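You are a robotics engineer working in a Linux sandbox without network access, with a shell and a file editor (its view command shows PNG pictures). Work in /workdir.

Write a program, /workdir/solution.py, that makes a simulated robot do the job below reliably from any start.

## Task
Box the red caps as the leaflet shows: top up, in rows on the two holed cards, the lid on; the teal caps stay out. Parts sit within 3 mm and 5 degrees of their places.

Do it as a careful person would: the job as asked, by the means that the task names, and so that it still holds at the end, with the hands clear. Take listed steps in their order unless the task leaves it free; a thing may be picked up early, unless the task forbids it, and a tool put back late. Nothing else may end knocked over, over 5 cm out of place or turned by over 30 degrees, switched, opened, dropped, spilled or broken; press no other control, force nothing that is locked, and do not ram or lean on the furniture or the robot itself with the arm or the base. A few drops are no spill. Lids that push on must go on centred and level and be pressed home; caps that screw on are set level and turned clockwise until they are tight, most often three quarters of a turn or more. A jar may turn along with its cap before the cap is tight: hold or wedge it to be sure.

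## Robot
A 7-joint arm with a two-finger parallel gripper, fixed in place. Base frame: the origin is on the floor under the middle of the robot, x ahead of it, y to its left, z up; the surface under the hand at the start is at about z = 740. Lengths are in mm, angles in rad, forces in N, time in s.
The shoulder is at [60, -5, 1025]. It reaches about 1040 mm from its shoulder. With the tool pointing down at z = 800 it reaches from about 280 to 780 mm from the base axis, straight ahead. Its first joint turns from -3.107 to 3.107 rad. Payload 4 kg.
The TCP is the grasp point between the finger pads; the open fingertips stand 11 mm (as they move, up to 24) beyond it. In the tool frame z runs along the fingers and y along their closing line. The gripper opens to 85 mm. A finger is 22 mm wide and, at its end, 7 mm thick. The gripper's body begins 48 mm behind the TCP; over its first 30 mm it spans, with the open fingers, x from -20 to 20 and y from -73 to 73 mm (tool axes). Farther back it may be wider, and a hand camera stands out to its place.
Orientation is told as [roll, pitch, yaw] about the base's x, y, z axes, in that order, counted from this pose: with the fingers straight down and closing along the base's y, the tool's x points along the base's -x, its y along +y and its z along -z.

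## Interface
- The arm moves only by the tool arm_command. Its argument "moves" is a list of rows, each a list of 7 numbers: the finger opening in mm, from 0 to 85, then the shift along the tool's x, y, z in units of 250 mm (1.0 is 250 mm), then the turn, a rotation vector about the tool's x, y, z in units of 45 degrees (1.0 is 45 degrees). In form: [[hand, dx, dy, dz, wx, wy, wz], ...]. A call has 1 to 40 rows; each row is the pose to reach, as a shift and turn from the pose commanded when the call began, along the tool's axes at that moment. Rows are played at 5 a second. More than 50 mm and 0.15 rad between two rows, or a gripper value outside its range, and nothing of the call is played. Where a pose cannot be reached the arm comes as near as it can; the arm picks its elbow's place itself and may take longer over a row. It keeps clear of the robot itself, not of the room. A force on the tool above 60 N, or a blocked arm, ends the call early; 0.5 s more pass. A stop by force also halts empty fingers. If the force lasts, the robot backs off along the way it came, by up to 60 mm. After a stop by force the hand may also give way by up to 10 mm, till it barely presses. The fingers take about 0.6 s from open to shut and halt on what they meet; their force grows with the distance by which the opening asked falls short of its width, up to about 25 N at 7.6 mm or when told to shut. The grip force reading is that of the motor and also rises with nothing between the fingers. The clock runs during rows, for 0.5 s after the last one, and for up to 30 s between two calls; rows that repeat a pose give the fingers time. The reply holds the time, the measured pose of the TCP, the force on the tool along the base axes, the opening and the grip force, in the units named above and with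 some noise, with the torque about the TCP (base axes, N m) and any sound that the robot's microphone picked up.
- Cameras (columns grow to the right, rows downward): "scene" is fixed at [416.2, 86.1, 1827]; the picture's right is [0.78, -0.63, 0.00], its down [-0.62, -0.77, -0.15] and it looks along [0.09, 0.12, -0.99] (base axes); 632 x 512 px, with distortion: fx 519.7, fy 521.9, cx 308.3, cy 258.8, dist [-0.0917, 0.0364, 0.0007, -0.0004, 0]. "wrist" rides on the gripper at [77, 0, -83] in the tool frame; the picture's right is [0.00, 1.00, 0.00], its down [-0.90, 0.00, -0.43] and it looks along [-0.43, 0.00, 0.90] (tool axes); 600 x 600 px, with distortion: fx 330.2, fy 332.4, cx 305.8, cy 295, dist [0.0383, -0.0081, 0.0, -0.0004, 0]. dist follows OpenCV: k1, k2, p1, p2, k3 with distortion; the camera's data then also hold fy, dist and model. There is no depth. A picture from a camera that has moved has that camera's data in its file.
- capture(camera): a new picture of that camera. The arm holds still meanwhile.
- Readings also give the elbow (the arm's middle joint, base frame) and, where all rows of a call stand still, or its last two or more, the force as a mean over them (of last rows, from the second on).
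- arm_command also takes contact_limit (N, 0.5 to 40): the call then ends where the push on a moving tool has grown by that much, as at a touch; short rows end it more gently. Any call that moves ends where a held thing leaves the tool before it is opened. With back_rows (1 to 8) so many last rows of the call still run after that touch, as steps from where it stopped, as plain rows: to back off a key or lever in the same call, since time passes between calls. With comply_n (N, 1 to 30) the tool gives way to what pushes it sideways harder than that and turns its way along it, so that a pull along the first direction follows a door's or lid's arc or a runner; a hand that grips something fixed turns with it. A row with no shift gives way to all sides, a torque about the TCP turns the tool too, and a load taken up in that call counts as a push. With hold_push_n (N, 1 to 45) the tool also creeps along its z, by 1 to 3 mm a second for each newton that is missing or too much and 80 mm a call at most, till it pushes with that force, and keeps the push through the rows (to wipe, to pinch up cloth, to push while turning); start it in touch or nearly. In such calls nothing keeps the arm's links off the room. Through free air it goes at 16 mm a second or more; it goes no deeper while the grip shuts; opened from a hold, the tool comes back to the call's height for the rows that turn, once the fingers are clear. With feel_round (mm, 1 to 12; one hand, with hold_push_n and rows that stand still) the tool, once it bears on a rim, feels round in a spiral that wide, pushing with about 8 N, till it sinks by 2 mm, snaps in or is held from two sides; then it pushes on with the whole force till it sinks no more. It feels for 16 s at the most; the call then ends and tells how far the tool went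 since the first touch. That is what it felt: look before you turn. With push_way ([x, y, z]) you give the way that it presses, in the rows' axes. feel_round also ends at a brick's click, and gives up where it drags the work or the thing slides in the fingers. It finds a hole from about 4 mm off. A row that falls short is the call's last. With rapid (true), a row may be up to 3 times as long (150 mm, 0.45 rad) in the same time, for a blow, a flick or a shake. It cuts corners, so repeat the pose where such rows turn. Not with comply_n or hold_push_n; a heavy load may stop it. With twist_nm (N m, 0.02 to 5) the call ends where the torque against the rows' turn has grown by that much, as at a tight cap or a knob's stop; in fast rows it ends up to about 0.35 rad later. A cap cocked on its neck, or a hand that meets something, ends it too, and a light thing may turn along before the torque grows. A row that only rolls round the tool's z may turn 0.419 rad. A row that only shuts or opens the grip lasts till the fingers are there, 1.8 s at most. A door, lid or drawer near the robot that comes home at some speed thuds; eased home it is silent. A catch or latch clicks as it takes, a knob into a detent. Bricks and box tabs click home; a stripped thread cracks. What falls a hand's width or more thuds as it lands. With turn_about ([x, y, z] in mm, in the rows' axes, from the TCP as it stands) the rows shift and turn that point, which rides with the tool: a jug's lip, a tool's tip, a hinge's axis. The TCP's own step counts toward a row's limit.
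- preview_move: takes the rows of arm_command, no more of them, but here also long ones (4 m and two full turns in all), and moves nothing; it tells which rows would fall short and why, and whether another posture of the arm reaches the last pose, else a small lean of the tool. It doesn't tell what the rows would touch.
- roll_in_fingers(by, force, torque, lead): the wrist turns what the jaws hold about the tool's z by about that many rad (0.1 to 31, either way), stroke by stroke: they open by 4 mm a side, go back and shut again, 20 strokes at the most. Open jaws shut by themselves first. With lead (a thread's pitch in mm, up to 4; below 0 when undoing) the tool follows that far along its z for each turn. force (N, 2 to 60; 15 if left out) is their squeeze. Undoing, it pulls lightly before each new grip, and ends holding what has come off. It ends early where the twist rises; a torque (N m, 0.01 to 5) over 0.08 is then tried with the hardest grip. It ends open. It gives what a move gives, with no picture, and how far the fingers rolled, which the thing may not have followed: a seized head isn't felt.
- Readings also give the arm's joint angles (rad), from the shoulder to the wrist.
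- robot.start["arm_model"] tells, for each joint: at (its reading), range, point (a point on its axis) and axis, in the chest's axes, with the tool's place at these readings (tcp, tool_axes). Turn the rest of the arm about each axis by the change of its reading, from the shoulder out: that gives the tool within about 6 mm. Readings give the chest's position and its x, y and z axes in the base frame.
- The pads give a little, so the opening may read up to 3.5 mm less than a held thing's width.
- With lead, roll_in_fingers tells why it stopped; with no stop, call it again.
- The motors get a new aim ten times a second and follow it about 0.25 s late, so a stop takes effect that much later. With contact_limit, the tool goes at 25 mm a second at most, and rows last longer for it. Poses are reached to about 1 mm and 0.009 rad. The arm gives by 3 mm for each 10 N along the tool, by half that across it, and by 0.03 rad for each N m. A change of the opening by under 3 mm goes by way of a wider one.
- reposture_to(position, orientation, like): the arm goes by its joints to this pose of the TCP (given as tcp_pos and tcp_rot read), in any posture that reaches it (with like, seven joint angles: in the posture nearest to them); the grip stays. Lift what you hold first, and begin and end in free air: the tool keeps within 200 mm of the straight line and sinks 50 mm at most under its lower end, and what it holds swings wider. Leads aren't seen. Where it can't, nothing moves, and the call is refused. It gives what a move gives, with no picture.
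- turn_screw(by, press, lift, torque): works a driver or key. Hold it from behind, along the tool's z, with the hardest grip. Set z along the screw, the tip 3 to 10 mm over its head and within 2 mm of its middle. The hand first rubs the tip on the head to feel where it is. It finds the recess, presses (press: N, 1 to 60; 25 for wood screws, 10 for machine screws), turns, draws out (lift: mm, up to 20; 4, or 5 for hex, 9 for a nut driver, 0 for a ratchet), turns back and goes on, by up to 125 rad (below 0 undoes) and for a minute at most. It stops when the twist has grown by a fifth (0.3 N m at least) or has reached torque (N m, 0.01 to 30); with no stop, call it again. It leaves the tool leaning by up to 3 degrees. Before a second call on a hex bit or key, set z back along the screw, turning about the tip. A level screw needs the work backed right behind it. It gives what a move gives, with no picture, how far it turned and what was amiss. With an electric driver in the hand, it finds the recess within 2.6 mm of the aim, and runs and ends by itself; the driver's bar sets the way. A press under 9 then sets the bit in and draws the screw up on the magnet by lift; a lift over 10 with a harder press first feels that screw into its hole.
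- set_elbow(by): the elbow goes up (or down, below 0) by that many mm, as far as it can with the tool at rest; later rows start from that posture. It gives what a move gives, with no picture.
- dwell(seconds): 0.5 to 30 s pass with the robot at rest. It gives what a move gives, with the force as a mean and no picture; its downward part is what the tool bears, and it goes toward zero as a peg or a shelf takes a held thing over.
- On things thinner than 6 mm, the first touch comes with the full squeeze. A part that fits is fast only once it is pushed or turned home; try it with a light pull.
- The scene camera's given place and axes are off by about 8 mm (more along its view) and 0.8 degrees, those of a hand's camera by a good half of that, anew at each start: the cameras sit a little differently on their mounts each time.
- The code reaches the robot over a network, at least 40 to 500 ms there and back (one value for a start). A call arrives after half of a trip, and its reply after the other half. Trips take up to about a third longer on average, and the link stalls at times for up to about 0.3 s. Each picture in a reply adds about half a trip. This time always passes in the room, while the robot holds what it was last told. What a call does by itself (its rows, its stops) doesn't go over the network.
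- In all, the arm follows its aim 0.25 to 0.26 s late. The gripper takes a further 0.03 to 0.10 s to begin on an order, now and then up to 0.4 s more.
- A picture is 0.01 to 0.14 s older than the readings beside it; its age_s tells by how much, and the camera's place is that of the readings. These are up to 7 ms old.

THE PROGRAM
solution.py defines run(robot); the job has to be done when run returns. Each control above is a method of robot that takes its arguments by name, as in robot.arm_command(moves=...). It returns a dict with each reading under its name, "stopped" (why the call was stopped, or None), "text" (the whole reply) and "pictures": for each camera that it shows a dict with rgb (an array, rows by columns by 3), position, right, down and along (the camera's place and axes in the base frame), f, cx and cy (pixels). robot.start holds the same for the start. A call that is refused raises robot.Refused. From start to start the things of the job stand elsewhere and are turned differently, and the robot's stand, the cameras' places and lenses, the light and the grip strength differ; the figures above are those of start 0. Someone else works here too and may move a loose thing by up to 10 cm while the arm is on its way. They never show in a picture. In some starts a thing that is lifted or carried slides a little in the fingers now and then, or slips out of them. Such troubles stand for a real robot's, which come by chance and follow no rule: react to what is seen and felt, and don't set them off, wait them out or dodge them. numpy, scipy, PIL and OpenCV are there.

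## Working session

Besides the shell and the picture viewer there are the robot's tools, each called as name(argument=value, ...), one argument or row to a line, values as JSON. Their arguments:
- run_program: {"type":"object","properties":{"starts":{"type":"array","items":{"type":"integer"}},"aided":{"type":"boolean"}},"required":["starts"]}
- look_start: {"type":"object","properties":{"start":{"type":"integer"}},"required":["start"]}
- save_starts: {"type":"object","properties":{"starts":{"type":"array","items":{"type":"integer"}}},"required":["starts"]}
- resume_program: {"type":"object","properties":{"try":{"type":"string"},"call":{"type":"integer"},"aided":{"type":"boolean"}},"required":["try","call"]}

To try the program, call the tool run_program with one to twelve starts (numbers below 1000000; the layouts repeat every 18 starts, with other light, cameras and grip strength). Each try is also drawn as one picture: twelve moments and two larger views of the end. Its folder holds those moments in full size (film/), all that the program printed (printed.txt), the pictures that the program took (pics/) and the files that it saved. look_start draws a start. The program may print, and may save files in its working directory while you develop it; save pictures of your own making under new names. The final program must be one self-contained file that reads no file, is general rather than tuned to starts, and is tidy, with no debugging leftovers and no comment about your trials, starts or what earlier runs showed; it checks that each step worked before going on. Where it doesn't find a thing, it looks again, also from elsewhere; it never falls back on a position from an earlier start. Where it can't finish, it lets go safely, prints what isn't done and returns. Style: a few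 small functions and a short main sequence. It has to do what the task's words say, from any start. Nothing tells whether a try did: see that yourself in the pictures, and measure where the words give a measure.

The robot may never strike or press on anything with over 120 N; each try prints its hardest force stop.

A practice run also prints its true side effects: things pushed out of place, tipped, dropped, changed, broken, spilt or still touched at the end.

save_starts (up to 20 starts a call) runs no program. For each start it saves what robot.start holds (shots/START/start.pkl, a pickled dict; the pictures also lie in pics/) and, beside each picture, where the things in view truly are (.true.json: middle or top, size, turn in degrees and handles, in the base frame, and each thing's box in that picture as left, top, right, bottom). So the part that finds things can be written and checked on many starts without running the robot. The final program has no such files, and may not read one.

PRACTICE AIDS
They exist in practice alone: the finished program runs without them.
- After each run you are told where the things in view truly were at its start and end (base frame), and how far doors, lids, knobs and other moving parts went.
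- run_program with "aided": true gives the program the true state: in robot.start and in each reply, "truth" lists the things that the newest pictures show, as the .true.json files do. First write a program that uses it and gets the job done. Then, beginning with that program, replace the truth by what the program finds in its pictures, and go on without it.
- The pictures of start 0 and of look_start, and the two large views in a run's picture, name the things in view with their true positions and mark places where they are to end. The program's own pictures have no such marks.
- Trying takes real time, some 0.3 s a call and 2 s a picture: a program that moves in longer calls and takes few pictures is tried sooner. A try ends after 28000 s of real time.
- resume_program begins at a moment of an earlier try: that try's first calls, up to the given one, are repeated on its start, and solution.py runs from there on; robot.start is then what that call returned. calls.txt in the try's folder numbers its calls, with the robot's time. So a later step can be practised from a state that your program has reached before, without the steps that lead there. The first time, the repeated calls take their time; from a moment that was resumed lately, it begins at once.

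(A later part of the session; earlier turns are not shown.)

```bash
cd /workdir && ls && cat build.sh && cat src/1_parts.py src/2_vision.py
```

```text
build.sh
clean.py
dev
old
pics
runs
shots
solution.py
src
start0
v
#!/bin/bash
cd /workdir; cat src/*.py > clean.py
if [ "$1" = clean ]; then cp clean.py solution.py; else cat clean.py dev/shim.py $@ > solution.py; fi
python3 -c "import ast;ast.parse(open('solution.py').read())" && wc -l clean.py
"""Boxes the red caps: card, two rows of caps, card, two rows of caps, lid.

Things are measured by fitting their edges in the hand camera's pictures.
Lengths are in mm, angles in rad, poses in the base frame.
"""
import copy
from collections import namedtuple
from contextlib import suppress

import cv2
import numpy as np
from scipy.spatial.transform import Rotation

UP = np.array([0.0, 0.0, 1.0])
DOWN_AXES = np.diag([-1.0, 1.0, -1.0])
RED, TEAL, BROWN, LIGHT = range(4)      # picture channels in which edges are sought

# The robot.
SHOULDER = np.array([60.0, 0.0, 1025.0])
WRIST_TO_TCP = 309.0
CAMERA_AT = np.array([77.0, 0.0, -83.3])
CAMERA_AXES = np.array([[0, 1, 0], [-0.903, 0, -0.4296], [-0.4296, 0, 0.903]]).T
WORKSPACE = np.array([[200.0, -700.0], [980.0, 900.0]])
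NOMINAL_TABLE = 740.0
MOST_TROUBLES = 16

# The parts. Each has its origin in the middle of its underside and x along its length.
CAP_RADIUS, CAP_HEIGHT = 15.25, 21.0
CARD_FACE, HOLE_FLOOR, HOLE_RADIUS = 6.0, 2.4, 16.7
HOLE_XS, HOLE_Y = (-55.5, -20.5, 20.5, 55.5), 26.0
WALL, FLOOR, RIM = 3.5, 4.3, 54.0
OPENING = (80.0, 61.0)
LID_FACE = 19.0
LID_HEIGHT = RIM + WALL - LID_FACE      # of its lower edge, once it is on
FIN_HEIGHT = 21.0
TRAY_FLOOR = 4.0


class Trouble(Exception):
    """A step did not work."""


class CartonGone(Trouble):
    """The carton is not where it was."""


# ---------------------------------------------------------------- geometry

def turn(vector):
    return Rotation.from_rotvec(vector).as_matrix()


def rotvec(matrix):
    return Rotation.from_matrix(matrix).as_rotvec()


def unit(v):
    return v / (np.linalg.norm(v, axis=-1, keepdims=True) + 1e-12)


def wrap(angle):
    return (angle + np.pi) % (2 * np.pi) - np.pi


def bearing(v):
    return np.arctan2(v[1], v[0])


def apart(a, b):
    """The distance of two points as seen from above."""
    return np.hypot(a[0] - b[0], a[1] - b[1])


class Pose(namedtuple("Pose", "p R")):
    def __matmul__(self, other):
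        return Pose(self.p + self.R @ other.p, self.R @ other.R)

    def inverse(self):
        return Pose(-self.R.T @ self.p, self.R.T)

    def points(self, local):
        return self.p + np.asarray(local, float) @ self.R.T

    def shifted(self, by):
        return Pose(self.p + by, self.R)

    def lifted_to(self, level):
        return self.shifted(max(level - self.p[2], 0) * UP)

    def tilt(self):
        return np.arccos(np.clip(self.R[2, 2], -1, 1))


def flat(p, yaw=0.0):
    return Pose(np.array(p, float), turn(yaw * UP))


def hand_axes(heading, lean=0.0):
    """Tool axes with the camera on the heading's side and the fingers leaning that way."""
    return turn((heading + np.pi) * UP) @ turn([0, lean, 0]) @ DOWN_AXES


def heading_of(R):
    return bearing(R[:, 1]) + np.pi / 2


def rectangle(a, b, z, x=0.0):
    return np.array([[x + a, -b, z], [x + a, b, z], [x - a, b, z], [x - a, -b, z]], float)


def circle(r, z, x=0.0, y=0.0, n=32):
    t = np.arange(n) * 2 * np.pi / n
    return np.c_[x + r * np.cos(t), y + r * np.sin(t), np.full(n, z)]


def block(a, b, height):
    return np.vstack([rectangle(a, b, 0), rectangle(a, b, height)])


def along_loop(loop, spacing):
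    """Points spread evenly along a closed polygon, and its direction at each."""
    steps = np.roll(loop, -1, 0) - loop
    lengths = np.linalg.norm(steps, axis=1)
    ends = np.cumsum(lengths)
    s = np.arange(spacing / 2, ends[-1], spacing)
    i = np.searchsorted(ends, s)
    return loop[i] + steps[i] * (1 - (ends[i] - s) / lengths[i])[:, None], unit(steps[i])


# A shape has a convex body, whose outline shows in one channel, and loops drawn on its
# top. Seen from above, a loop has its lighter side on the left.
Shape = namedtuple("Shape", "name body channel loops top")
HOLES = [(x, y) for y in (HOLE_Y, -HOLE_Y) for x in HOLE_XS]
CAP = Shape("cap", np.vstack([circle(15.35, 0), circle(15.2, 18.5), circle(14.7, 19.9),
                              circle(13.4, 20.7)]), RED, [], CAP_HEIGHT)
TEAL_CAP = CAP._replace(channel=TEAL)
CAP_TOP = CAP._replace(body=circle(14.8, 19.9))
CARD = Shape("card", block(78, 59, CARD_FACE), BROWN,
             [circle(HOLE_RADIUS, CARD_FACE, x, y)[::-1] for x, y in HOLES], CARD_FACE)
CARD_HOLES = CARD._replace(channel=None)
CARTON = Shape("carton", block(83.5, 64.5, RIM), BROWN, [rectangle(*OPENING, RIM)[::-1]], RIM)
LID = Shape("lid", block(88.4, 69.3, LID_FACE), BROWN,
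            [rectangle(31, 11, LID_FACE, x) for x in (-46, 46)], LID_FACE)
TRAY = Shape("tray", block(89, 89, 12), BROWN, [rectangle(89, 89, 12)], 12.0)


class Thing:
    def __init__(self, shape, pose):
        self.shape, self.pose = shape, pose

    def body(self):
        return self.pose.points(self.shape.body)

    def middle(self):
        return self.pose.points([0, 0, self.shape.top / 2])

    def set_axes(self, axes):
        """Turns the thing about its middle."""
        self.pose = Pose(self.middle() - axes[:, 2] * self.shape.top / 2, axes)

    def beyond(self, place):
        """How far a place lies outside the thing's ground plan."""
        return np.max(np.abs(self.pose.inverse().points(place)[:2]) - self.shape.body.max(0)[:2])


def card_height(layer):
    return FLOOR + layer * (HOLE_FLOOR + CAP_HEIGHT)


def fingertip(gap):
    """How far the fingertips stand beyond the TCP at this opening."""
    return np.sqrt(57.5 ** 2 - (gap / 2 - 5.7) ** 2) - 33.2


def hand_blocks(gap):
    """The gripper as convex blocks in the tool frame."""
    g, t = gap / 2, fingertip(gap)
    profiles = [(11, [(g, t), (g + 7.5, t), (g + 7.5, t - 38), (g, t - 38)]),
                (8, [(g + 7, t - 6), (g + 12, t - 10), (g + 15, t - 38), (g + 7, t - 38)]),
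                (8, [(g + 15, t - 37), (g + 31, t - 46), (68, -70), (g + 15, -70)]),
                (19, [(g + 1, t - 44), (g + 13, t - 44), (24, -72), (6, -72)]),
                (20, [(0, -56), (30, -56), (40, -75), (0, -75)])]
    return [np.array([(x, side * y, z) for x in (-half, half) for y, z in profile], float)
            for half, profile in profiles for side in (-1, 1)]


# ---------------------------------------------------------------- pictures

# How far a thing may be off when it is measured: three shifts and three turns.
LYING = (20, 20, 0.5, 1e-4, 1e-4, 0.2)
STANDING = (20, 20, 3, 1e-4, 1e-4, 1e-4)
LEVEL = (20, 20, 0.01, 1e-4, 1e-4, 1e-4)
FALLEN = (20, 20, 20, 0.3, 0.3, 0.3)


class View:
    """A picture of the hand camera. `mount` is the camera's error on its mount."""

    def __init__(self, picture, tcp, gap, mount):
        axes = np.array([picture["right"], picture["down"], picture["along"]]).T
        axes = Rotation.from_matrix(axes).as_matrix()
        self.given = Pose(tcp + axes @ CAMERA_AXES.T @ CAMERA_AT, axes)
        self.hand = Pose(tcp, Rotation.from_matrix(axes @ CAMERA_AXES.T).as_matrix())
        self.mount = mount
        self.focal = np.array([picture["f"], picture.get("fy", picture["f"])])
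        self.centre = np.array([picture["cx"], picture["cy"]])
        self.dist = np.array(picture.get("dist", np.zeros(5)), float)
        self.rgb = picture["rgb"].astype(np.float32)
        r, g, b = cv2.split(self.rgb)
        redness = 120 * np.tanh((r - 2 * g + b) / 100)      # levels off, so highlights make no edge
        self.channels = np.dstack([redness, g - r, r - b, (r + g + b) / 3])
        r, g, b = cv2.split(cv2.GaussianBlur(self.rgb, (0, 0), 0.8))
        self.patches = {RED: (r - g > 0.42 * (r + 10)) & (r - b > 0.38 * (r + 10)) & (g - b < 0.25 * r),
                        TEAL: (b - r > 0.45 * (b + 10)) & (g - r > 0.38 * (g + 10))}
        self.free = np.zeros(r.shape, bool)
        self.free[4:-4, 4:-4] = True
        self.free &= ~self.covered([self.hand.points(corners) for corners in hand_blocks(gap)], 9)

    @property
    def camera(self):
        return self.given @ Pose(self.mount[:3], turn(self.mount[3:]))

    def project(self, points):
        q = self.camera.inverse().points(points)
        x, y = np.moveaxis(np.clip(q[..., :2] / np.maximum(q[..., 2:], 1), -1.6, 1.6), -1, 0)
        k1, k2, p1, p2, k3 = self.dist
        rr = x * x + y * y
        k = 1 + rr * (k1 + rr * (k2 + rr * k3))
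        bent = np.stack([x * k + 2 * p1 * x * y + p2 * (rr + 2 * x * x),
                         y * k + 2 * p2 * x * y + p1 * (rr + 2 * y * y)], -1)
        return bent * self.focal + self.centre

    def on_plane(self, pixel, z):
        lens = np.array([[self.focal[0], 0, self.centre[0]], [0, self.focal[1], self.centre[1]], [0, 0, 1]])
        xy = cv2.undistortPoints(np.array([[pixel]], float), lens, self.dist).ravel()
        camera = self.camera
        ray = camera.R @ [xy[0], xy[1], 1]
        return camera.p + ray * (z - camera.p[2]) / min(ray[2], -1e-3)

    def covered(self, bodies, margin=0):
        """The pixels that these convex bodies cover."""
        mask = np.zeros(self.rgb.shape[:2], np.uint8)
        for corners in bodies:
            cv2.fillConvexPoly(mask, cv2.convexHull(np.round(self.project(corners)).astype(np.int32)), 1)
        return grown(mask, margin)

    def only(self, mask):
        """The same view, of which only these pixels count."""
        view = copy.copy(self)
        view.free = self.free & mask
        return view

    def without(self, things, margin):
        return self.only(~self.covered([thing.body() for thing in things], margin))

    def outline(self, corners):
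        """Those corners of a convex body that make its outline."""
        q = self.camera.inverse().points(corners)
        xy = (q[:, :2] / np.maximum(q[:, 2:], 1)).astype(np.float32)
        return corners[cv2.convexHull(xy, clockwise=True, returnPoints=False).ravel()]


def grown(mask, margin):
    kernel = np.ones((2 * abs(margin) + 1,) * 2, np.uint8)
    return (cv2.dilate if margin > 0 else cv2.erode)(mask.astype(np.uint8), kernel) > 0


def sample(image, pixels, mode=cv2.INTER_LINEAR):
    return cv2.remap(image, pixels[..., 0].astype(np.float32), pixels[..., 1].astype(np.float32), mode)


def within(mask, pixels):
    return sample(mask.view(np.uint8), np.reshape(pixels, (-1,) + pixels.shape[-2:]), cv2.INTER_NEAREST) > 0


Edges = namedtuple("Edges", "points slopes misses found on_loop")


def match_edges(view, thing, reach):
    """Seeks the thing's edges up to `reach` pixels from where its pose puts them."""
    parts = [(thing.pose.points(loop), LIGHT) for loop in thing.shape.loops]
    if thing.shape.channel is not None:
        parts.append((view.outline(thing.body()), thing.shape.channel))
    runs = [along_loop(loop, 4.0 if thing.shape.loops else 1.5) for loop, _ in parts]
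    points, ways = (np.vstack(column) for column in zip(*runs))
    channel = np.concatenate([np.full(len(run[0]), c) for run, (_, c) in zip(runs, parts)])
    pixels = view.project(points)
    seen = within(view.free, pixels)[0]
    points, ways, channel, pixels = points[seen], ways[seen], channel[seen], pixels[seen]
    if not len(points):
        return Edges(points, points, np.zeros(0), np.zeros(0, bool), np.zeros(0, bool))
    jacobian = (view.project(points[:, None] + 0.1 * np.eye(3)) - pixels[:, None]) / 0.1
    tangent = unit(np.einsum("nk,nkj->nj", ways, jacobian))
    normal = np.c_[-tangent[:, 1], tangent[:, 0]]
    steps = np.arange(-reach - 1.5, reach + 1.6, 0.5)
    lines = pixels[:, None] + normal[:, None] * steps[:, None]
    rows = np.arange(len(points))
    profile = sum(sample(view.channels, lines + k * tangent[:, None], cv2.INTER_CUBIC)
                  for k in (-1, 0, 1))[rows, :, channel] / 3
    fall, steps = profile[:, :-4] - profile[:, 4:], steps[2:-2]
    best = (fall * (1 - 0.4 * (steps / (reach + 1)) ** 2))[:, 1:-1].argmax(1) + 1
    a, b, c = (fall[rows, best + k] for k in (-1, 0, 1))
    peak = np.clip(0.25 * (a - c) / np.minimum(a - 2 * b + c, -1e-6), -1, 1)
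    found = (b > np.where(channel < BROWN, 15, 6)) & (np.abs(peak) < 0.6)
    return Edges(points, np.einsum("nkj,nj->nk", jacobian, normal), steps[best] + peak, found, channel == LIGHT)


def fit(things, views, slack, reaches, axes=np.eye(3), calibrate=False):
    """Moves the things, and with `calibrate` the camera's mount, till their edges match."""
    size = 6 * len(things) + 6
    basis = np.kron(np.eye(2), axes)
    prior = np.r_[np.tile(slack, len(things)), np.repeat([5, 0.01] if calibrate else [1e-6, 1e-8], 3)] ** -2.0
    moved = np.zeros(size)
    for reach in reaches:
        terms = []
        for i, thing in enumerate(things):
            for view in views:
                e = match_edges(view, thing, reach)
                points, slopes, camera = e.points[e.found], e.slopes[e.found], view.camera
                rows = np.hstack([np.c_[slopes, np.cross(points - thing.middle(), slopes)] @ basis,
                                  -slopes @ camera.R, -np.cross(points - camera.p, slopes) @ camera.R])
                terms.append((np.r_[6 * i:6 * i + 6, size - 6:size], rows, e.misses[e.found]))
        step = np.zeros(size)
        for scale in np.geomspace(reach, max(reach / 5, 0.4), 6):
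            lhs, rhs = np.diag(prior), -prior * moved
            for index, rows, misses in terms:
                weighted = rows.T / (1 + ((rows @ step[index] - misses) / scale) ** 2) ** 2
                lhs[np.ix_(index, index)] += weighted @ rows
                rhs[index] += weighted @ misses
            step = np.linalg.solve(lhs, rhs)
        moved += step
        for i, thing in enumerate(things):
            change = basis @ step[6 * i:6 * i + 6]
            thing.pose = thing.pose.shifted(change[:3])
            thing.set_axes(turn(change[3:]) @ thing.pose.R)
        if calibrate:
            views[0].mount += step[-6:]


def agreement(thing, views):
    """The share of the thing's edges in view that lie where its pose puts them."""
    edges = [match_edges(view, thing, 2) for view in views]
    good = np.concatenate([e.found & (np.abs(e.misses) < 1.0) for e in edges])
    on_loop = np.concatenate([e.on_loop for e in edges])
    if len(good) < 12 or (thing.shape.loops and on_loop.sum() < 10):
        return 0.0
    return min(good.mean(), good[on_loop].mean()) if thing.shape.loops else good.mean()


def best_fit(shape, guesses, views, slack, reaches, axes=np.eye(3), enough=0.9):
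    """Fits the shape from one guess after another. The best agreement, and that thing."""
    best = (0.0, None)
    for guess in guesses:
        thing = Thing(shape, guess)
        fit([thing], views, slack, reaches, axes)
        best = max(best, (agreement(thing, views), thing), key=lambda item: item[0])
        if best[0] > enough:
            break
    return best


def refit(thing, views, slack=LYING, reaches=(12, 6, 3, 2), least=0.6):
    """Measures a thing anew near its last pose. False, and no change, if it is not there."""
    score, found = best_fit(thing.shape, [thing.pose], views, slack, reaches)
    if score > least:
        thing.pose = found.pose
    return score > least


def cap_pixels(view, channel, z):
    """The middles of the patches of a colour that, at height z, are as wide as a cap."""
    solid = view.patches[channel].astype(np.uint8)
    contours, _ = cv2.findContours(solid, cv2.RETR_CCOMP, cv2.CHAIN_APPROX_SIMPLE)
    cv2.drawContours(solid, [c for c in contours if cv2.contourArea(c) < 400], -1, 1, -1)
    depth = cv2.GaussianBlur(cv2.distanceTransform(solid & view.free, cv2.DIST_L2, 5), (0, 0), 1.5)
    peaks = np.argwhere((depth >= cv2.dilate(depth, np.ones((7, 7)))) & (depth > 3))
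    kept = []
    for row, column in sorted(peaks, key=lambda rc: -depth[rc[0], rc[1]]):
        spot = view.on_plane((column, row), z)
        radius = (depth[row, column] + 1) * view.camera.inverse().points(spot)[2] / view.focal[0]
        inside = np.all(spot[:2] > WORKSPACE[0]) and np.all(spot[:2] < WORKSPACE[1])
        if inside and 8 < radius < 24 and all(apart(spot, other) > 22 for other, _ in kept):
            kept.append((spot, np.array([column, row])))
    return [pixel for _, pixel in kept]


def standing_caps(views, table):
    """A first guess at the red caps, which needs no exact camera."""
    caps = []
    for view in views:
        for pixel in cap_pixels(view, RED, table + 11):
            spot = view.on_plane(pixel, table + 11)
            if all(apart(spot, cap.pose.p) > 22 for cap in caps):
                caps.append(Thing(CAP, flat(spot - 10 * UP)))
    return caps


def cap_at(shape, view, pixel, views, table):
    """The cap that shows at a pixel, standing, upside down or on its side, and its agreement."""
    def guesses(attitudes, heights):
        return [Pose(view.on_plane(pixel, table + z) - R[:, 2] * CAP_HEIGHT / 2, R) for z in heights for R in attitudes]

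    best = best_fit(shape, guesses([np.eye(3)], [12]), views, STANDING, (6, 4, 2))
    if best[0] < 0.8:
        attitudes = [np.eye(3)] + [turn(k * np.pi / 4 * UP) @ turn([0, np.pi / 2, 0]) for k in range(4)]
        fallen = best_fit(shape, guesses(attitudes, [14, 29, 44, 62]), views, FALLEN, (8, 5, 3, 2))
        if fallen[0] > best[0] + 0.08 and table + 6 < fallen[1].middle()[2] < table + 80:
            return fallen
    return best


def find_caps(shape, views, table):
    """All caps of a colour that the views show."""
    caps = []
    for view in views:
        for pixel in cap_pixels(view, shape.channel, table + 11):
            if not view.covered([cap.body() for cap in caps], 2)[pixel[1], pixel[0]]:
                score, cap = cap_at(shape, view, pixel, views, table)
                if score > 0.5 and all(np.linalg.norm(cap.middle() - c.middle()) > 16 for c in caps):
                    caps.append(cap)
    return caps


def hollow(cap, view):
    """Whether the upper end of a standing cap is the open one: dark inside a red ring."""
    end = cap.pose @ flat([0, 0, CAP_HEIGHT * (cap.pose.R[2, 2] > 0)])
    red = view.rgb[..., 0] - view.rgb[..., 1]
    inner, ring = (np.median(sample(red, view.project(end.points([circle(r, 0) for r in radii]))))
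                   for radii in ((6, 9, 11.5), (14,)))
    return inner < 0.85 * ring


def edge_map(views, z, area, cell):
    """The direction of the brown and the light edges, as seen from above on the plane z."""
    x, y = np.meshgrid(*(np.arange(lo, hi, cell) for lo, hi in area.T))
    field, count = np.zeros(x.shape + (2, 2), np.float32), np.zeros(x.shape, np.float32)
    for view in views:
        pixels = view.project(np.dstack([x, y, np.full(x.shape, z)]))
        image = cv2.GaussianBlur(sample(view.channels, pixels)[..., BROWN:], (0, 0), 0.7)
        seen = grown(within(view.free, pixels), -2)
        slope = np.stack(np.gradient(image, axis=(1, 0)), -1)
        field += seen[..., None, None] * slope / (np.linalg.norm(slope, axis=-1, keepdims=True) + 4)
        count += seen
    return field.reshape(x.shape + (4,)) / np.maximum(count, 1)[..., None]


def top_edges(shape, spacing):
    """Points on the edges of a shape's top, each with its weighted way to the lighter side,
    and the first of its two channels in an edge map."""
    for first, loops in ((0, [shape.body[-4:]]), (2, shape.loops)):
        points, ways = (np.vstack(column) for column in zip(*(along_loop(loop, spacing) for loop in loops)))
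        yield points, np.cross(UP, ways) / len(points), first


def search(shape, views, z, cell=2.5, half=52):
    """All things of a shape that the views show lying flat at height z, the surest first."""
    field = np.pad(edge_map(views, z + shape.top, WORKSPACE, cell), ((half, half), (half, half), (0, 0)))
    yaws, scores = np.radians(np.arange(0, 180, 3)), []
    for yaw in yaws:
        pattern = np.zeros((2 * half + 1, 2 * half + 1, 4), np.float32)
        for points, normals, k in top_edges(shape, cell):
            column, row = (np.round(points @ turn(yaw * UP)[:2].T / cell).astype(int) + half).T
            pattern[row, column, k:k + 2] = normals @ turn(yaw * UP)[:2].T
        scores.append(cv2.matchTemplate(field, pattern, cv2.TM_CCORR))
    best, best_yaw = np.max(scores, 0), yaws[np.argmax(scores, 0)]
    found, kept = [], []
    for _ in range(8):
        row, column = np.unravel_index(best.argmax(), best.shape)
        cv2.circle(best, (int(column), int(row)), int(40 / cell), -1, -1)
        guess = flat([*(WORKSPACE[0] + cell * np.array([column, row])), z], best_yaw[row, column])
        found.append(best_fit(shape, [guess], views, LYING, (5, 3, 2)))
    for score, thing in sorted(found, key=lambda item: -item[0]):
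        if score > 0.55 and all(apart(thing.pose.p, other.pose.p) > 80 for other in kept):
            kept.append(thing)
    return kept


def search_fallen(shape, views, table, place, cell=2.5, layer=5.0):
    """A card or the lid near a place, however it leans, and its agreement.

    Many random poses climb toward the edges that the views show at each height.
    """
    origin = np.r_[place[:2] - 280, table]
    area = np.array([origin[:2], origin[:2] + 560])
    volume = np.array([cv2.GaussianBlur(edge_map(views, table + z, area, cell), (0, 0), 0.8)
                       for z in np.arange(0, 140, layer)])
    limit = np.array(volume.shape[2::-1]) - 1

    def poses(guesses):
        """A guess is x, y, the height of the lowest corner, two tilts and the yaw."""
        R = (Rotation.from_rotvec(guesses[:, 3:] * [1, 1, 0]) * Rotation.from_rotvec(guesses[:, 5:] * UP)).as_matrix()
        return guesses[:, :3] - (R[:, 2] @ shape.body.T).min(1)[:, None] * UP, R

    def scores(guesses):
        p, R = poses(guesses)
        total = 0
        for points, normals, k in top_edges(shape, 12.0):
            cells = ((p - origin)[:, :, None] + R @ points.T) / np.array([cell, cell, layer])[:, None]
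            x, y, z = np.clip(np.round(cells).astype(int), 0, limit[:, None]).transpose(1, 0, 2)
            total += np.einsum("npk,nkp->n", volume[z, y, x, k:k + 2], R[:, :2] @ normals.T)
        return total

    rng = np.random.default_rng(0)
    batches = [np.c_[rng.uniform(place[:2] - 170, place[:2] + 170, (20000, 2)), table + 56 * rng.random(20000) ** 3,
                     rng.normal(0, 0.35, (20000, 2)), rng.uniform(0, np.pi, 20000)] for _ in range(15)]
    guesses = np.vstack([batch[np.argsort(-scores(batch))[:60]] for batch in batches])
    for spread in np.geomspace(1, 0.15, 24):
        tries = guesses + spread * rng.normal(size=(16,) + guesses.shape) * [7, 7, 7, 0.14, 0.14, 0.1]
        tries[0] = guesses
        guesses = tries[scores(tries.reshape(-1, 6)).reshape(16, -1).argmax(0), np.arange(len(guesses))]
    best = guesses[np.argsort(-scores(guesses))[:25]]
    return best_fit(shape, [Pose(*pair) for pair in zip(*poses(best))], views, FALLEN, (5, 3, 2, 2))
```

```bash
cd /workdir && cat src/3_arm.py src/4_bench.py
```

```text
# ---------------------------------------------------------------- the arm

class Arm:
    """Moves the tool to poses in the base frame and keeps the newest readings."""

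    def __init__(self, robot):
        self.robot = robot
        self.mount = np.zeros(6)
        self.gap = 85.0
        self.read(robot.start)
        self.aim = self.pose

    def read(self, reply):
        axes = Rotation.from_euler("xyz", reply["tcp_rot"]).as_matrix() @ DOWN_AXES
        self.pose = Pose(np.array(reply["tcp_pos"], float), axes)
        self.width = reply["finger_gap"]
        self.joints = reply["joint angles"]

    def play(self, poses, **options):
        """Runs through the poses. False if something ended that early."""
        for first in range(0, len(poses), 22):
            part = poses[first:first + 22]
            steps = [self.aim.inverse() @ pose for pose in part]
            rows = [[self.gap, *(s.p / 250).tolist(), *(rotvec(s.R) * 4 / np.pi).tolist()] for s in steps]
            reply = self.robot.arm_command(moves=rows, **options)
            self.read(reply)
            self.aim = part[-1]
            miss = self.aim.inverse() @ self.pose
            if reply["stopped"] or np.linalg.norm(miss.p) > 8 or np.linalg.norm(rotvec(miss.R)) > 0.03:
                self.aim = self.pose
                return False
        return True

    def move(self, *goals, step=45.0, rest=2, **options):
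        """Goes straight from goal to goal, turning the way that the last joint allows."""
        poses, start = [], self.aim
        for goal in goals:
            poses += between(start, goal, step) + [goal] * rest
            start = goal
        return self.play(poses, **options)

    def travel(self, goal, level, step):
        """Goes up to the level, across, and down to the goal."""
        corners = [end.lifted_to(level) for end in (self.aim, goal) if end.p[2] < level - 1]
        return self.move(*corners, goal, step=step)

    def settle(self, goal, within):
        """Makes up for the joints' friction till the measured pose is over the goal."""
        for _ in range(7):
            shift, twist = goal.p - self.pose.p, rotvec(goal.R @ self.pose.R.T)
            if np.hypot(*shift[:2]) < within and abs(shift[2]) < 1 and np.linalg.norm(twist) < within / 90:
                break
            if not self.move(Pose(self.aim.p + 0.8 * shift, turn(0.7 * twist) @ self.aim.R), contact_limit=4):
                break

    def feel(self, by, force=4, step=5.0):
        """Shifts the tool till it touches something. True if it went all the way."""
        return self.move(self.aim.shifted(by), step=step, rest=1, contact_limit=force)

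    def grip(self, gap):
        self.gap = float(gap)
        self.play([self.aim] * 3)

    def wound(self):
        """Whether the shoulder or the wrist has drifted toward the end of its range."""
        q = self.joints
        return abs(wrap(q[0] - bearing(self.pose.p - SHOULDER))) > 1.5 or abs(q[4]) > 1.8

    def unwind(self, goal):
        """Goes by the joints to the goal, with the elbow up and the wrist in mid range."""
        way = bearing(goal.p - SHOULDER)
        like = [way, 0.3, 0, 1.5, 0, 1.1, wrap(heading_of(goal.R) - way)]
        angles = Rotation.from_matrix(goal.R @ DOWN_AXES).as_euler("xyz")
        self.read(self.robot.reposture_to(position=goal.p.tolist(), orientation=angles.tolist(),
                                          like=[float(q) for q in like]))
        self.aim = self.pose

    def look(self):
        self.play([self.aim])
        picture = self.robot.capture(camera="wrist")["pictures"]["wrist"]
        return View(picture, self.pose.p, self.width, self.mount)


def between(start, goal, step):
    """Poses from start to goal. The camera never swings through the robot's side."""
    a, b = (bearing(pose.p - SHOULDER) + wrap(heading_of(pose.R) - bearing(pose.p - SHOULDER))
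            for pose in (start, goal))
    base = turn(-a * UP) @ start.R
    tip = rotvec(turn(-b * UP) @ goal.R @ base.T)
    n = int(max(np.linalg.norm(goal.p - start.p) / step, np.hypot(b - a, np.linalg.norm(tip)) / 0.11)) + 1
    return [Pose(start.p + t * (goal.p - start.p), turn((a + t * (b - a)) * UP) @ turn(t * tip) @ base)
            for t in np.arange(1, n + 1) / n]


def wrist_of(hand):
    return hand.p - WRIST_TO_TCP * hand.R[:, 2]


def reachable(hand, limit=720.0):
    """Whether the arm reaches this pose and the same pose a hand's width higher."""
    spans = [np.linalg.norm(wrist_of(hand) + z * UP - SHOULDER) for z in (0, 90)]
    return 250 < min(spans) and max(spans) < limit and abs(wrap(heading_of(hand.R) - bearing(hand.p - SHOULDER))) < 2.3


def camera_pose(place, heading, lean, distance=0.0, row=0.0):
    """The tool pose with the camera this far from a place, which shows `row` below the picture's middle."""
    axes = hand_axes(heading, lean)
    sight = CAMERA_AXES @ unit(np.array([0, row, 1]))
    return Pose(np.array(place, float) - axes @ (CAMERA_AT + distance * sight), axes)


def facing(heading, place):
    """Of a heading and its opposite, the one that points away from the robot at this place."""
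    return heading if np.cos(heading - bearing(place - SHOULDER)) > 0 else heading + np.pi


# ---------------------------------------------------------------- grasps

CAP_GAP, FIN_GAP = 39.0, 24.0
LEANS = np.radians([-25, 62])       # as far as the hand can lean just above the table


def hand_points(gap):
    """Points all over the gripper and its camera."""
    blocks = hand_blocks(gap) + [block(24, 24, 30) + CAMERA_AT - 22 * UP, block(42, 42, 110) - 195 * UP]
    t = np.linspace(0, 1, 7)[:, None, None, None]
    return np.unique(np.vstack([(b * t + b[:, None] * (1 - t)).reshape(-1, 3) for b in blocks]).round(), axis=0)


def distance_to(thing, points):
    """The least distance from the points to a thing that they come down on from above."""
    x, y, z = thing.pose.inverse().points(points).T
    if thing.shape.name == "cap":
        return np.maximum(np.hypot(x, y) - CAP_RADIUS, np.abs(z - CAP_HEIGHT / 2) - CAP_HEIGHT / 2).min()
    a, b, top = thing.shape.body.max(0)
    side = np.maximum(np.abs(x) - a, np.abs(y) - b)
    if thing.shape is CARTON or thing.shape is TRAY:
        return np.maximum(np.maximum(side, -side - (WALL if thing.shape is CARTON else 8)), z - top).min()
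    fin = np.maximum(np.maximum(np.abs(x) - 2, np.abs(y) - 26), z - top - FIN_HEIGHT)
    return np.minimum(np.maximum(side, z - top), fin).min()


def room_for(hand, points, others):
    """How near the hand comes to other things, counted up to 5 mm."""
    points = hand.points(points)
    return min([5.0] + [distance_to(t, points) for t in others if apart(t.pose.p, hand.p) < 300])


def upright_lean(axis):
    """The hand's lean that stands a held cap upright, given the cap's axis in the tool frame."""
    return np.arctan2(axis[0], -axis[2])


def cap_grasp(cap, axes):
    """The pads take the cap near the end that is, or is to come, uppermost."""
    axis = cap.pose.R[:, 2]
    pads = cap.middle() + 6 * (axis if axis[2] > -0.7 else -axis)
    return Pose(pads - axes[:, 2] * (fingertip(2 * CAP_RADIUS) - 4.5), axes)


def cap_grasps(cap, liked):
    """The grasps on a cap's round side, each with a cost for the handling that it takes, cheapest first."""
    axis, grasps = cap.pose.R[:, 2], []
    headings = liked + np.radians(np.arange(0, 360, 15)) if abs(axis[2]) > 0.98 else bearing(axis) + np.array([0, np.pi])
    for heading in headings:
        for lean in np.radians([-25, -12, 0, *range(10, 56, 4)]):
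            axes = hand_axes(heading, lean)
            needed = upright_lean(axis @ axes)
            cost = (4 * (abs(needed) > 0.05) + 3 * abs(needed) + 10 * abs(needed - np.clip(needed, *LEANS))
                    + 3 * abs(lean) + 0.2 * abs(wrap(heading - liked)))
            grasps.append((cost, cap_grasp(cap, axes)))
    return sorted(grasps, key=lambda grasp: grasp[0])


def fin_grasp(thing):
    """The grasp on the fin of a card or the lid that leans no more than the reach needs."""
    outward = np.pi / 2 * np.sign(thing.pose.R[:2, 1] @ (thing.pose.p - SHOULDER)[:2])
    for limit in (715, 728):
        for lean in np.radians(np.arange(0, 50, 2)):
            for heading in (outward, -outward):
                axes = hand_axes(heading, lean)
                tip = (thing.shape.top + 3) * UP + np.sin(lean) * (turn(heading * UP) @ [10, 0, 11])
                hand = thing.pose @ Pose(tip - axes[:, 2] * fingertip(WALL), axes)
                if reachable(hand, limit):
                    return hand
    raise Trouble(f"the {thing.shape.name} is out of reach")


# ---------------------------------------------------------------- knowing where things are

class Bench:
    """The arm and what is known of the things on the table."""

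    def __init__(self, robot):
        self.arm = Arm(robot)
        self.table = NOMINAL_TABLE
        self.middle = 80.0                  # the y that the work lies around
        self.carton = self.lid = None
        self.cards, self.caps = [], []      # those not yet in their places
        self.others = []                    # trays and teal caps
        self.layers = 0                     # how many cards are in
        self.card, self.filled = None, []   # the upper one's pose in the carton, and its holes with caps
        self.held = self.grip = self.source = None      # a thing, its pose in the hand, and where it lay
        self.troubles = 0

    def boxed_caps(self):
        return [Thing(CAP, self.carton.pose @ self.card @ flat([*hole, HOLE_FLOOR])) for hole in self.filled]

    def things(self, but=None):
        boxed = [Thing(CARD, self.carton.pose @ self.card), *self.boxed_caps()] if self.layers else []
        return [t for t in [self.carton, self.lid, *self.cards, *self.caps, *self.others, *boxed] if t and t is not but]

    def allows(self, hand):
        """Whether the arm reaches a pose with its wrist still over the work."""
        return reachable(hand) and abs(wrist_of(hand)[1] - self.middle) < 500

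    def check_grip(self):
        if self.held:
            self.held.pose = self.arm.pose @ self.grip
            if self.arm.width < (20 if self.held.shape is CAP else 0.8):
                name, self.held = self.held.shape.name, None
                raise Trouble(f"a {name} slipped out of the fingers")

    def travel(self, goal):
        """Goes to a pose at a level where the hand and its load pass over everything."""
        arm = self.arm
        points = np.vstack([hand_points(arm.gap), self.grip.points(self.held.shape.body) if self.held else np.zeros(3)])
        top = max([self.table + RIM] + [thing.body()[:, 2].max() for thing in self.things(but=self.held)])
        level = top + FIN_HEIGHT + 8 - min((points @ end.R[2]).min() for end in (arm.aim, goal))
        for attempt in range(4):
            if attempt == 2:
                arm.move(arm.aim.lifted_to(level + 70))
                self.check_grip()
                arm.unwind(goal.lifted_to(level + 70))
            arrived = arm.travel(goal, level, 35 if self.held else 45)
            self.check_grip()
            if arrived and (attempt > 1 or not arm.wound()):
                return
        raise Trouble("the arm did not get where it had to go")

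    def look_from(self, hand):
        self.travel(hand)
        view = self.arm.look()
        self.check_grip()
        return view


def overviews(bench, shift):
    """Pictures from above that together cover the table."""
    bench.arm.grip(85)
    places = [(520, -270, -0.5, 0.1), (640, -170, 0.9, 0.25), (640, 190, -0.4, 0.3), (490, 280, 0.7, 0.15)]
    return [bench.look_from(camera_pose([x + shift, bench.middle + y, bench.table + 440 + shift], heading, lean))
            for x, y, heading, lean in places]


def views_of(bench, place, distance, row=0.0, sides=((1.4, 0.0), (0.0, 0.0), (-1.4, 0.0))):
    """Pictures of a place from several sides, each given as a turn and a lean, or as near to that as the arm gets."""
    views = []
    for side, lean in sides:
        hands = (camera_pose(place, bearing(place - SHOULDER) + side * (1 - t), lean + t * (0.9 - lean), distance, row)
                 for t in np.linspace(0, 1, 19))
        hand = next(filter(bench.allows, hands), None)
        if hand:
            views.append(bench.look_from(hand))
    return views


def rim_of(carton):
    return carton.pose.points([0, 0, RIM])


def measure(bench, thing, views, slack=LYING, reaches=(12, 6, 3, 2), least=0.68):
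    """Measures the carton, the lid or a card by those of its edges that nothing hides. False if it is not there."""
    views = [view.only(~grown(view.patches[RED], 4)).without([bench.held] if bench.held else [], 8) for view in views]
    seen = Thing(thing.shape, thing.pose)
    if thing.shape is CARD and apart(thing.pose.p, bench.carton.pose.p) < 15:
        seen.shape = CARD_HOLES
        views = [view.only(view.covered([bench.carton.pose.points(rectangle(*OPENING, RIM))], -4)) for view in views]
    there = refit(seen, views, slack, reaches, least)
    thing.pose = seen.pose
    return there


def relocate_carton(bench, views):
    carton = bench.carton
    if measure(bench, carton, views):
        return True
    for found in search(CARTON, [view.without([bench.held] if bench.held else [], 8) for view in views], bench.table):
        carton.pose = found.pose @ flat([0, 0, 0], np.pi * (found.pose.R[:, 0] @ carton.pose.R[:, 0] < 0))
        return True
    return False


def relocate(bench, thing, views):
    """Finds the lid or a loose card again: where it was, elsewhere on the table, in the carton, or leaning."""
    views = [view.without([card for card in bench.cards if card is not thing], 3) for view in views]

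    def guesses():
        yield thing.pose
        yield from (found.pose for found in search(thing.shape, views, bench.table))
        yield bench.carton.pose @ flat([0, 0, card_height(bench.layers) if thing.shape is CARD else LID_HEIGHT])
        for place in (thing.pose, bench.source or thing.pose):
            score, fallen = search_fallen(thing.shape, views, bench.table, place.p)
            if score > 0.4:
                yield fallen.pose

    for guess in guesses():
        seen = Thing(thing.shape, guess)
        if measure(bench, seen, views) or measure(bench, seen, views, FALLEN, least=0.6):
            thing.pose = seen.pose
            return


def take_stock(bench, views):
    """Lists the trays, the teal caps and the red caps that are not yet boxed."""
    parts = [bench.carton, bench.lid, *bench.cards]
    trays = [tray for tray in search(TRAY, views, bench.table) if all(apart(tray.pose.p, p.pose.p) > 60 for p in parts)]
    bench.others = trays + find_caps(TEAL_CAP, views, bench.table)
    bench.caps = find_caps(CAP, [view.without(bench.boxed_caps(), 3) for view in views], bench.table)


def survey(bench):
    """Finds all the things, and with them the table's height and the camera's place on the hand."""
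    arm = bench.arm
    arm.unwind(camera_pose([610, bench.middle, bench.table + 500], 0.15, 0.3))
    views = [arm.look()]
    caps = standing_caps(views, bench.table)
    if caps:
        bench.middle = np.mean(np.percentile([cap.pose.p[1] for cap in caps], [10, 90]))
    for shift in (0, 60, 30):
        views = views[:1] + overviews(bench, shift)
        caps = standing_caps(views, bench.table)
        fit(caps, views, STANDING, (10, 8, 5, 3, 2), calibrate=True)
        cartons, cards, lids = (search(shape, views, bench.table) for shape in (CARTON, CARD, LID))
        if cartons and lids and len(cards) >= 2:
            break
    else:
        raise Trouble("the carton, the two cards and the lid were not all found")
    bench.carton, bench.cards, bench.lid = cartons[0], cards[:2], lids[0]
    bench.middle = bench.carton.pose.p[1]
    if bench.carton.pose.R[:, 1] @ (bench.carton.pose.p - SHOULDER) < 0:
        bench.carton.pose = bench.carton.pose @ flat([0, 0, 0], np.pi)
    views += views_of(bench, rim_of(bench.carton), 190, -0.2, ((1.4, 0.0), (1.4, 0.6), (-1.4, 0.0)))
    parts = [bench.carton, bench.lid, *bench.cards]
    fit(parts + caps, views, (20, 20, 3, 1e-4, 1e-4, 0.2), (5, 3, 2, 2), calibrate=True)
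    bench.table = np.median([part.pose.p[2] for part in parts])
    take_stock(bench, views)


def look_again(bench):
    """Finds everything anew after a step that did not work."""
    views = overviews(bench, 60 * (bench.troubles % 2 == 0))
    relocate_carton(bench, views)
    views += views_of(bench, rim_of(bench.carton), 240, 0.0, ((1.4, 0.2), (0.0, 0.0), (-1.4, 0.2)))
    relocate_carton(bench, views[4:])
    for thing in [*bench.cards, bench.lid]:
        relocate(bench, thing, views)
    take_stock(bench, views)


def examine(bench, cap):
    """Looks at a cap from three sides to learn how it lies."""
    bench.arm.grip(85)
    known = [other for other in bench.caps if other is not cap] + bench.boxed_caps()
    views = [view.without(known, 3) for view in views_of(bench, cap.middle(), 210)]
    found = [other for other in find_caps(CAP, views, bench.table) if apart(other.middle(), cap.middle()) < 40]
    if not found:
        raise Trouble("a cap is not where it was")
    axis, cap.pose = cap.pose.R[:, 2], found[0].pose
    if abs(cap.pose.R[2, 2]) > 0.5:
        axis = -UP if np.mean([hollow(cap, view) for view in views]) > 0.5 else UP
    if cap.pose.R[:, 2] @ axis < 0:
        cap.set_axes(cap.pose.R @ turn([np.pi, 0, 0]))
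        refit(cap, views, FALLEN, (5, 3, 2))
```

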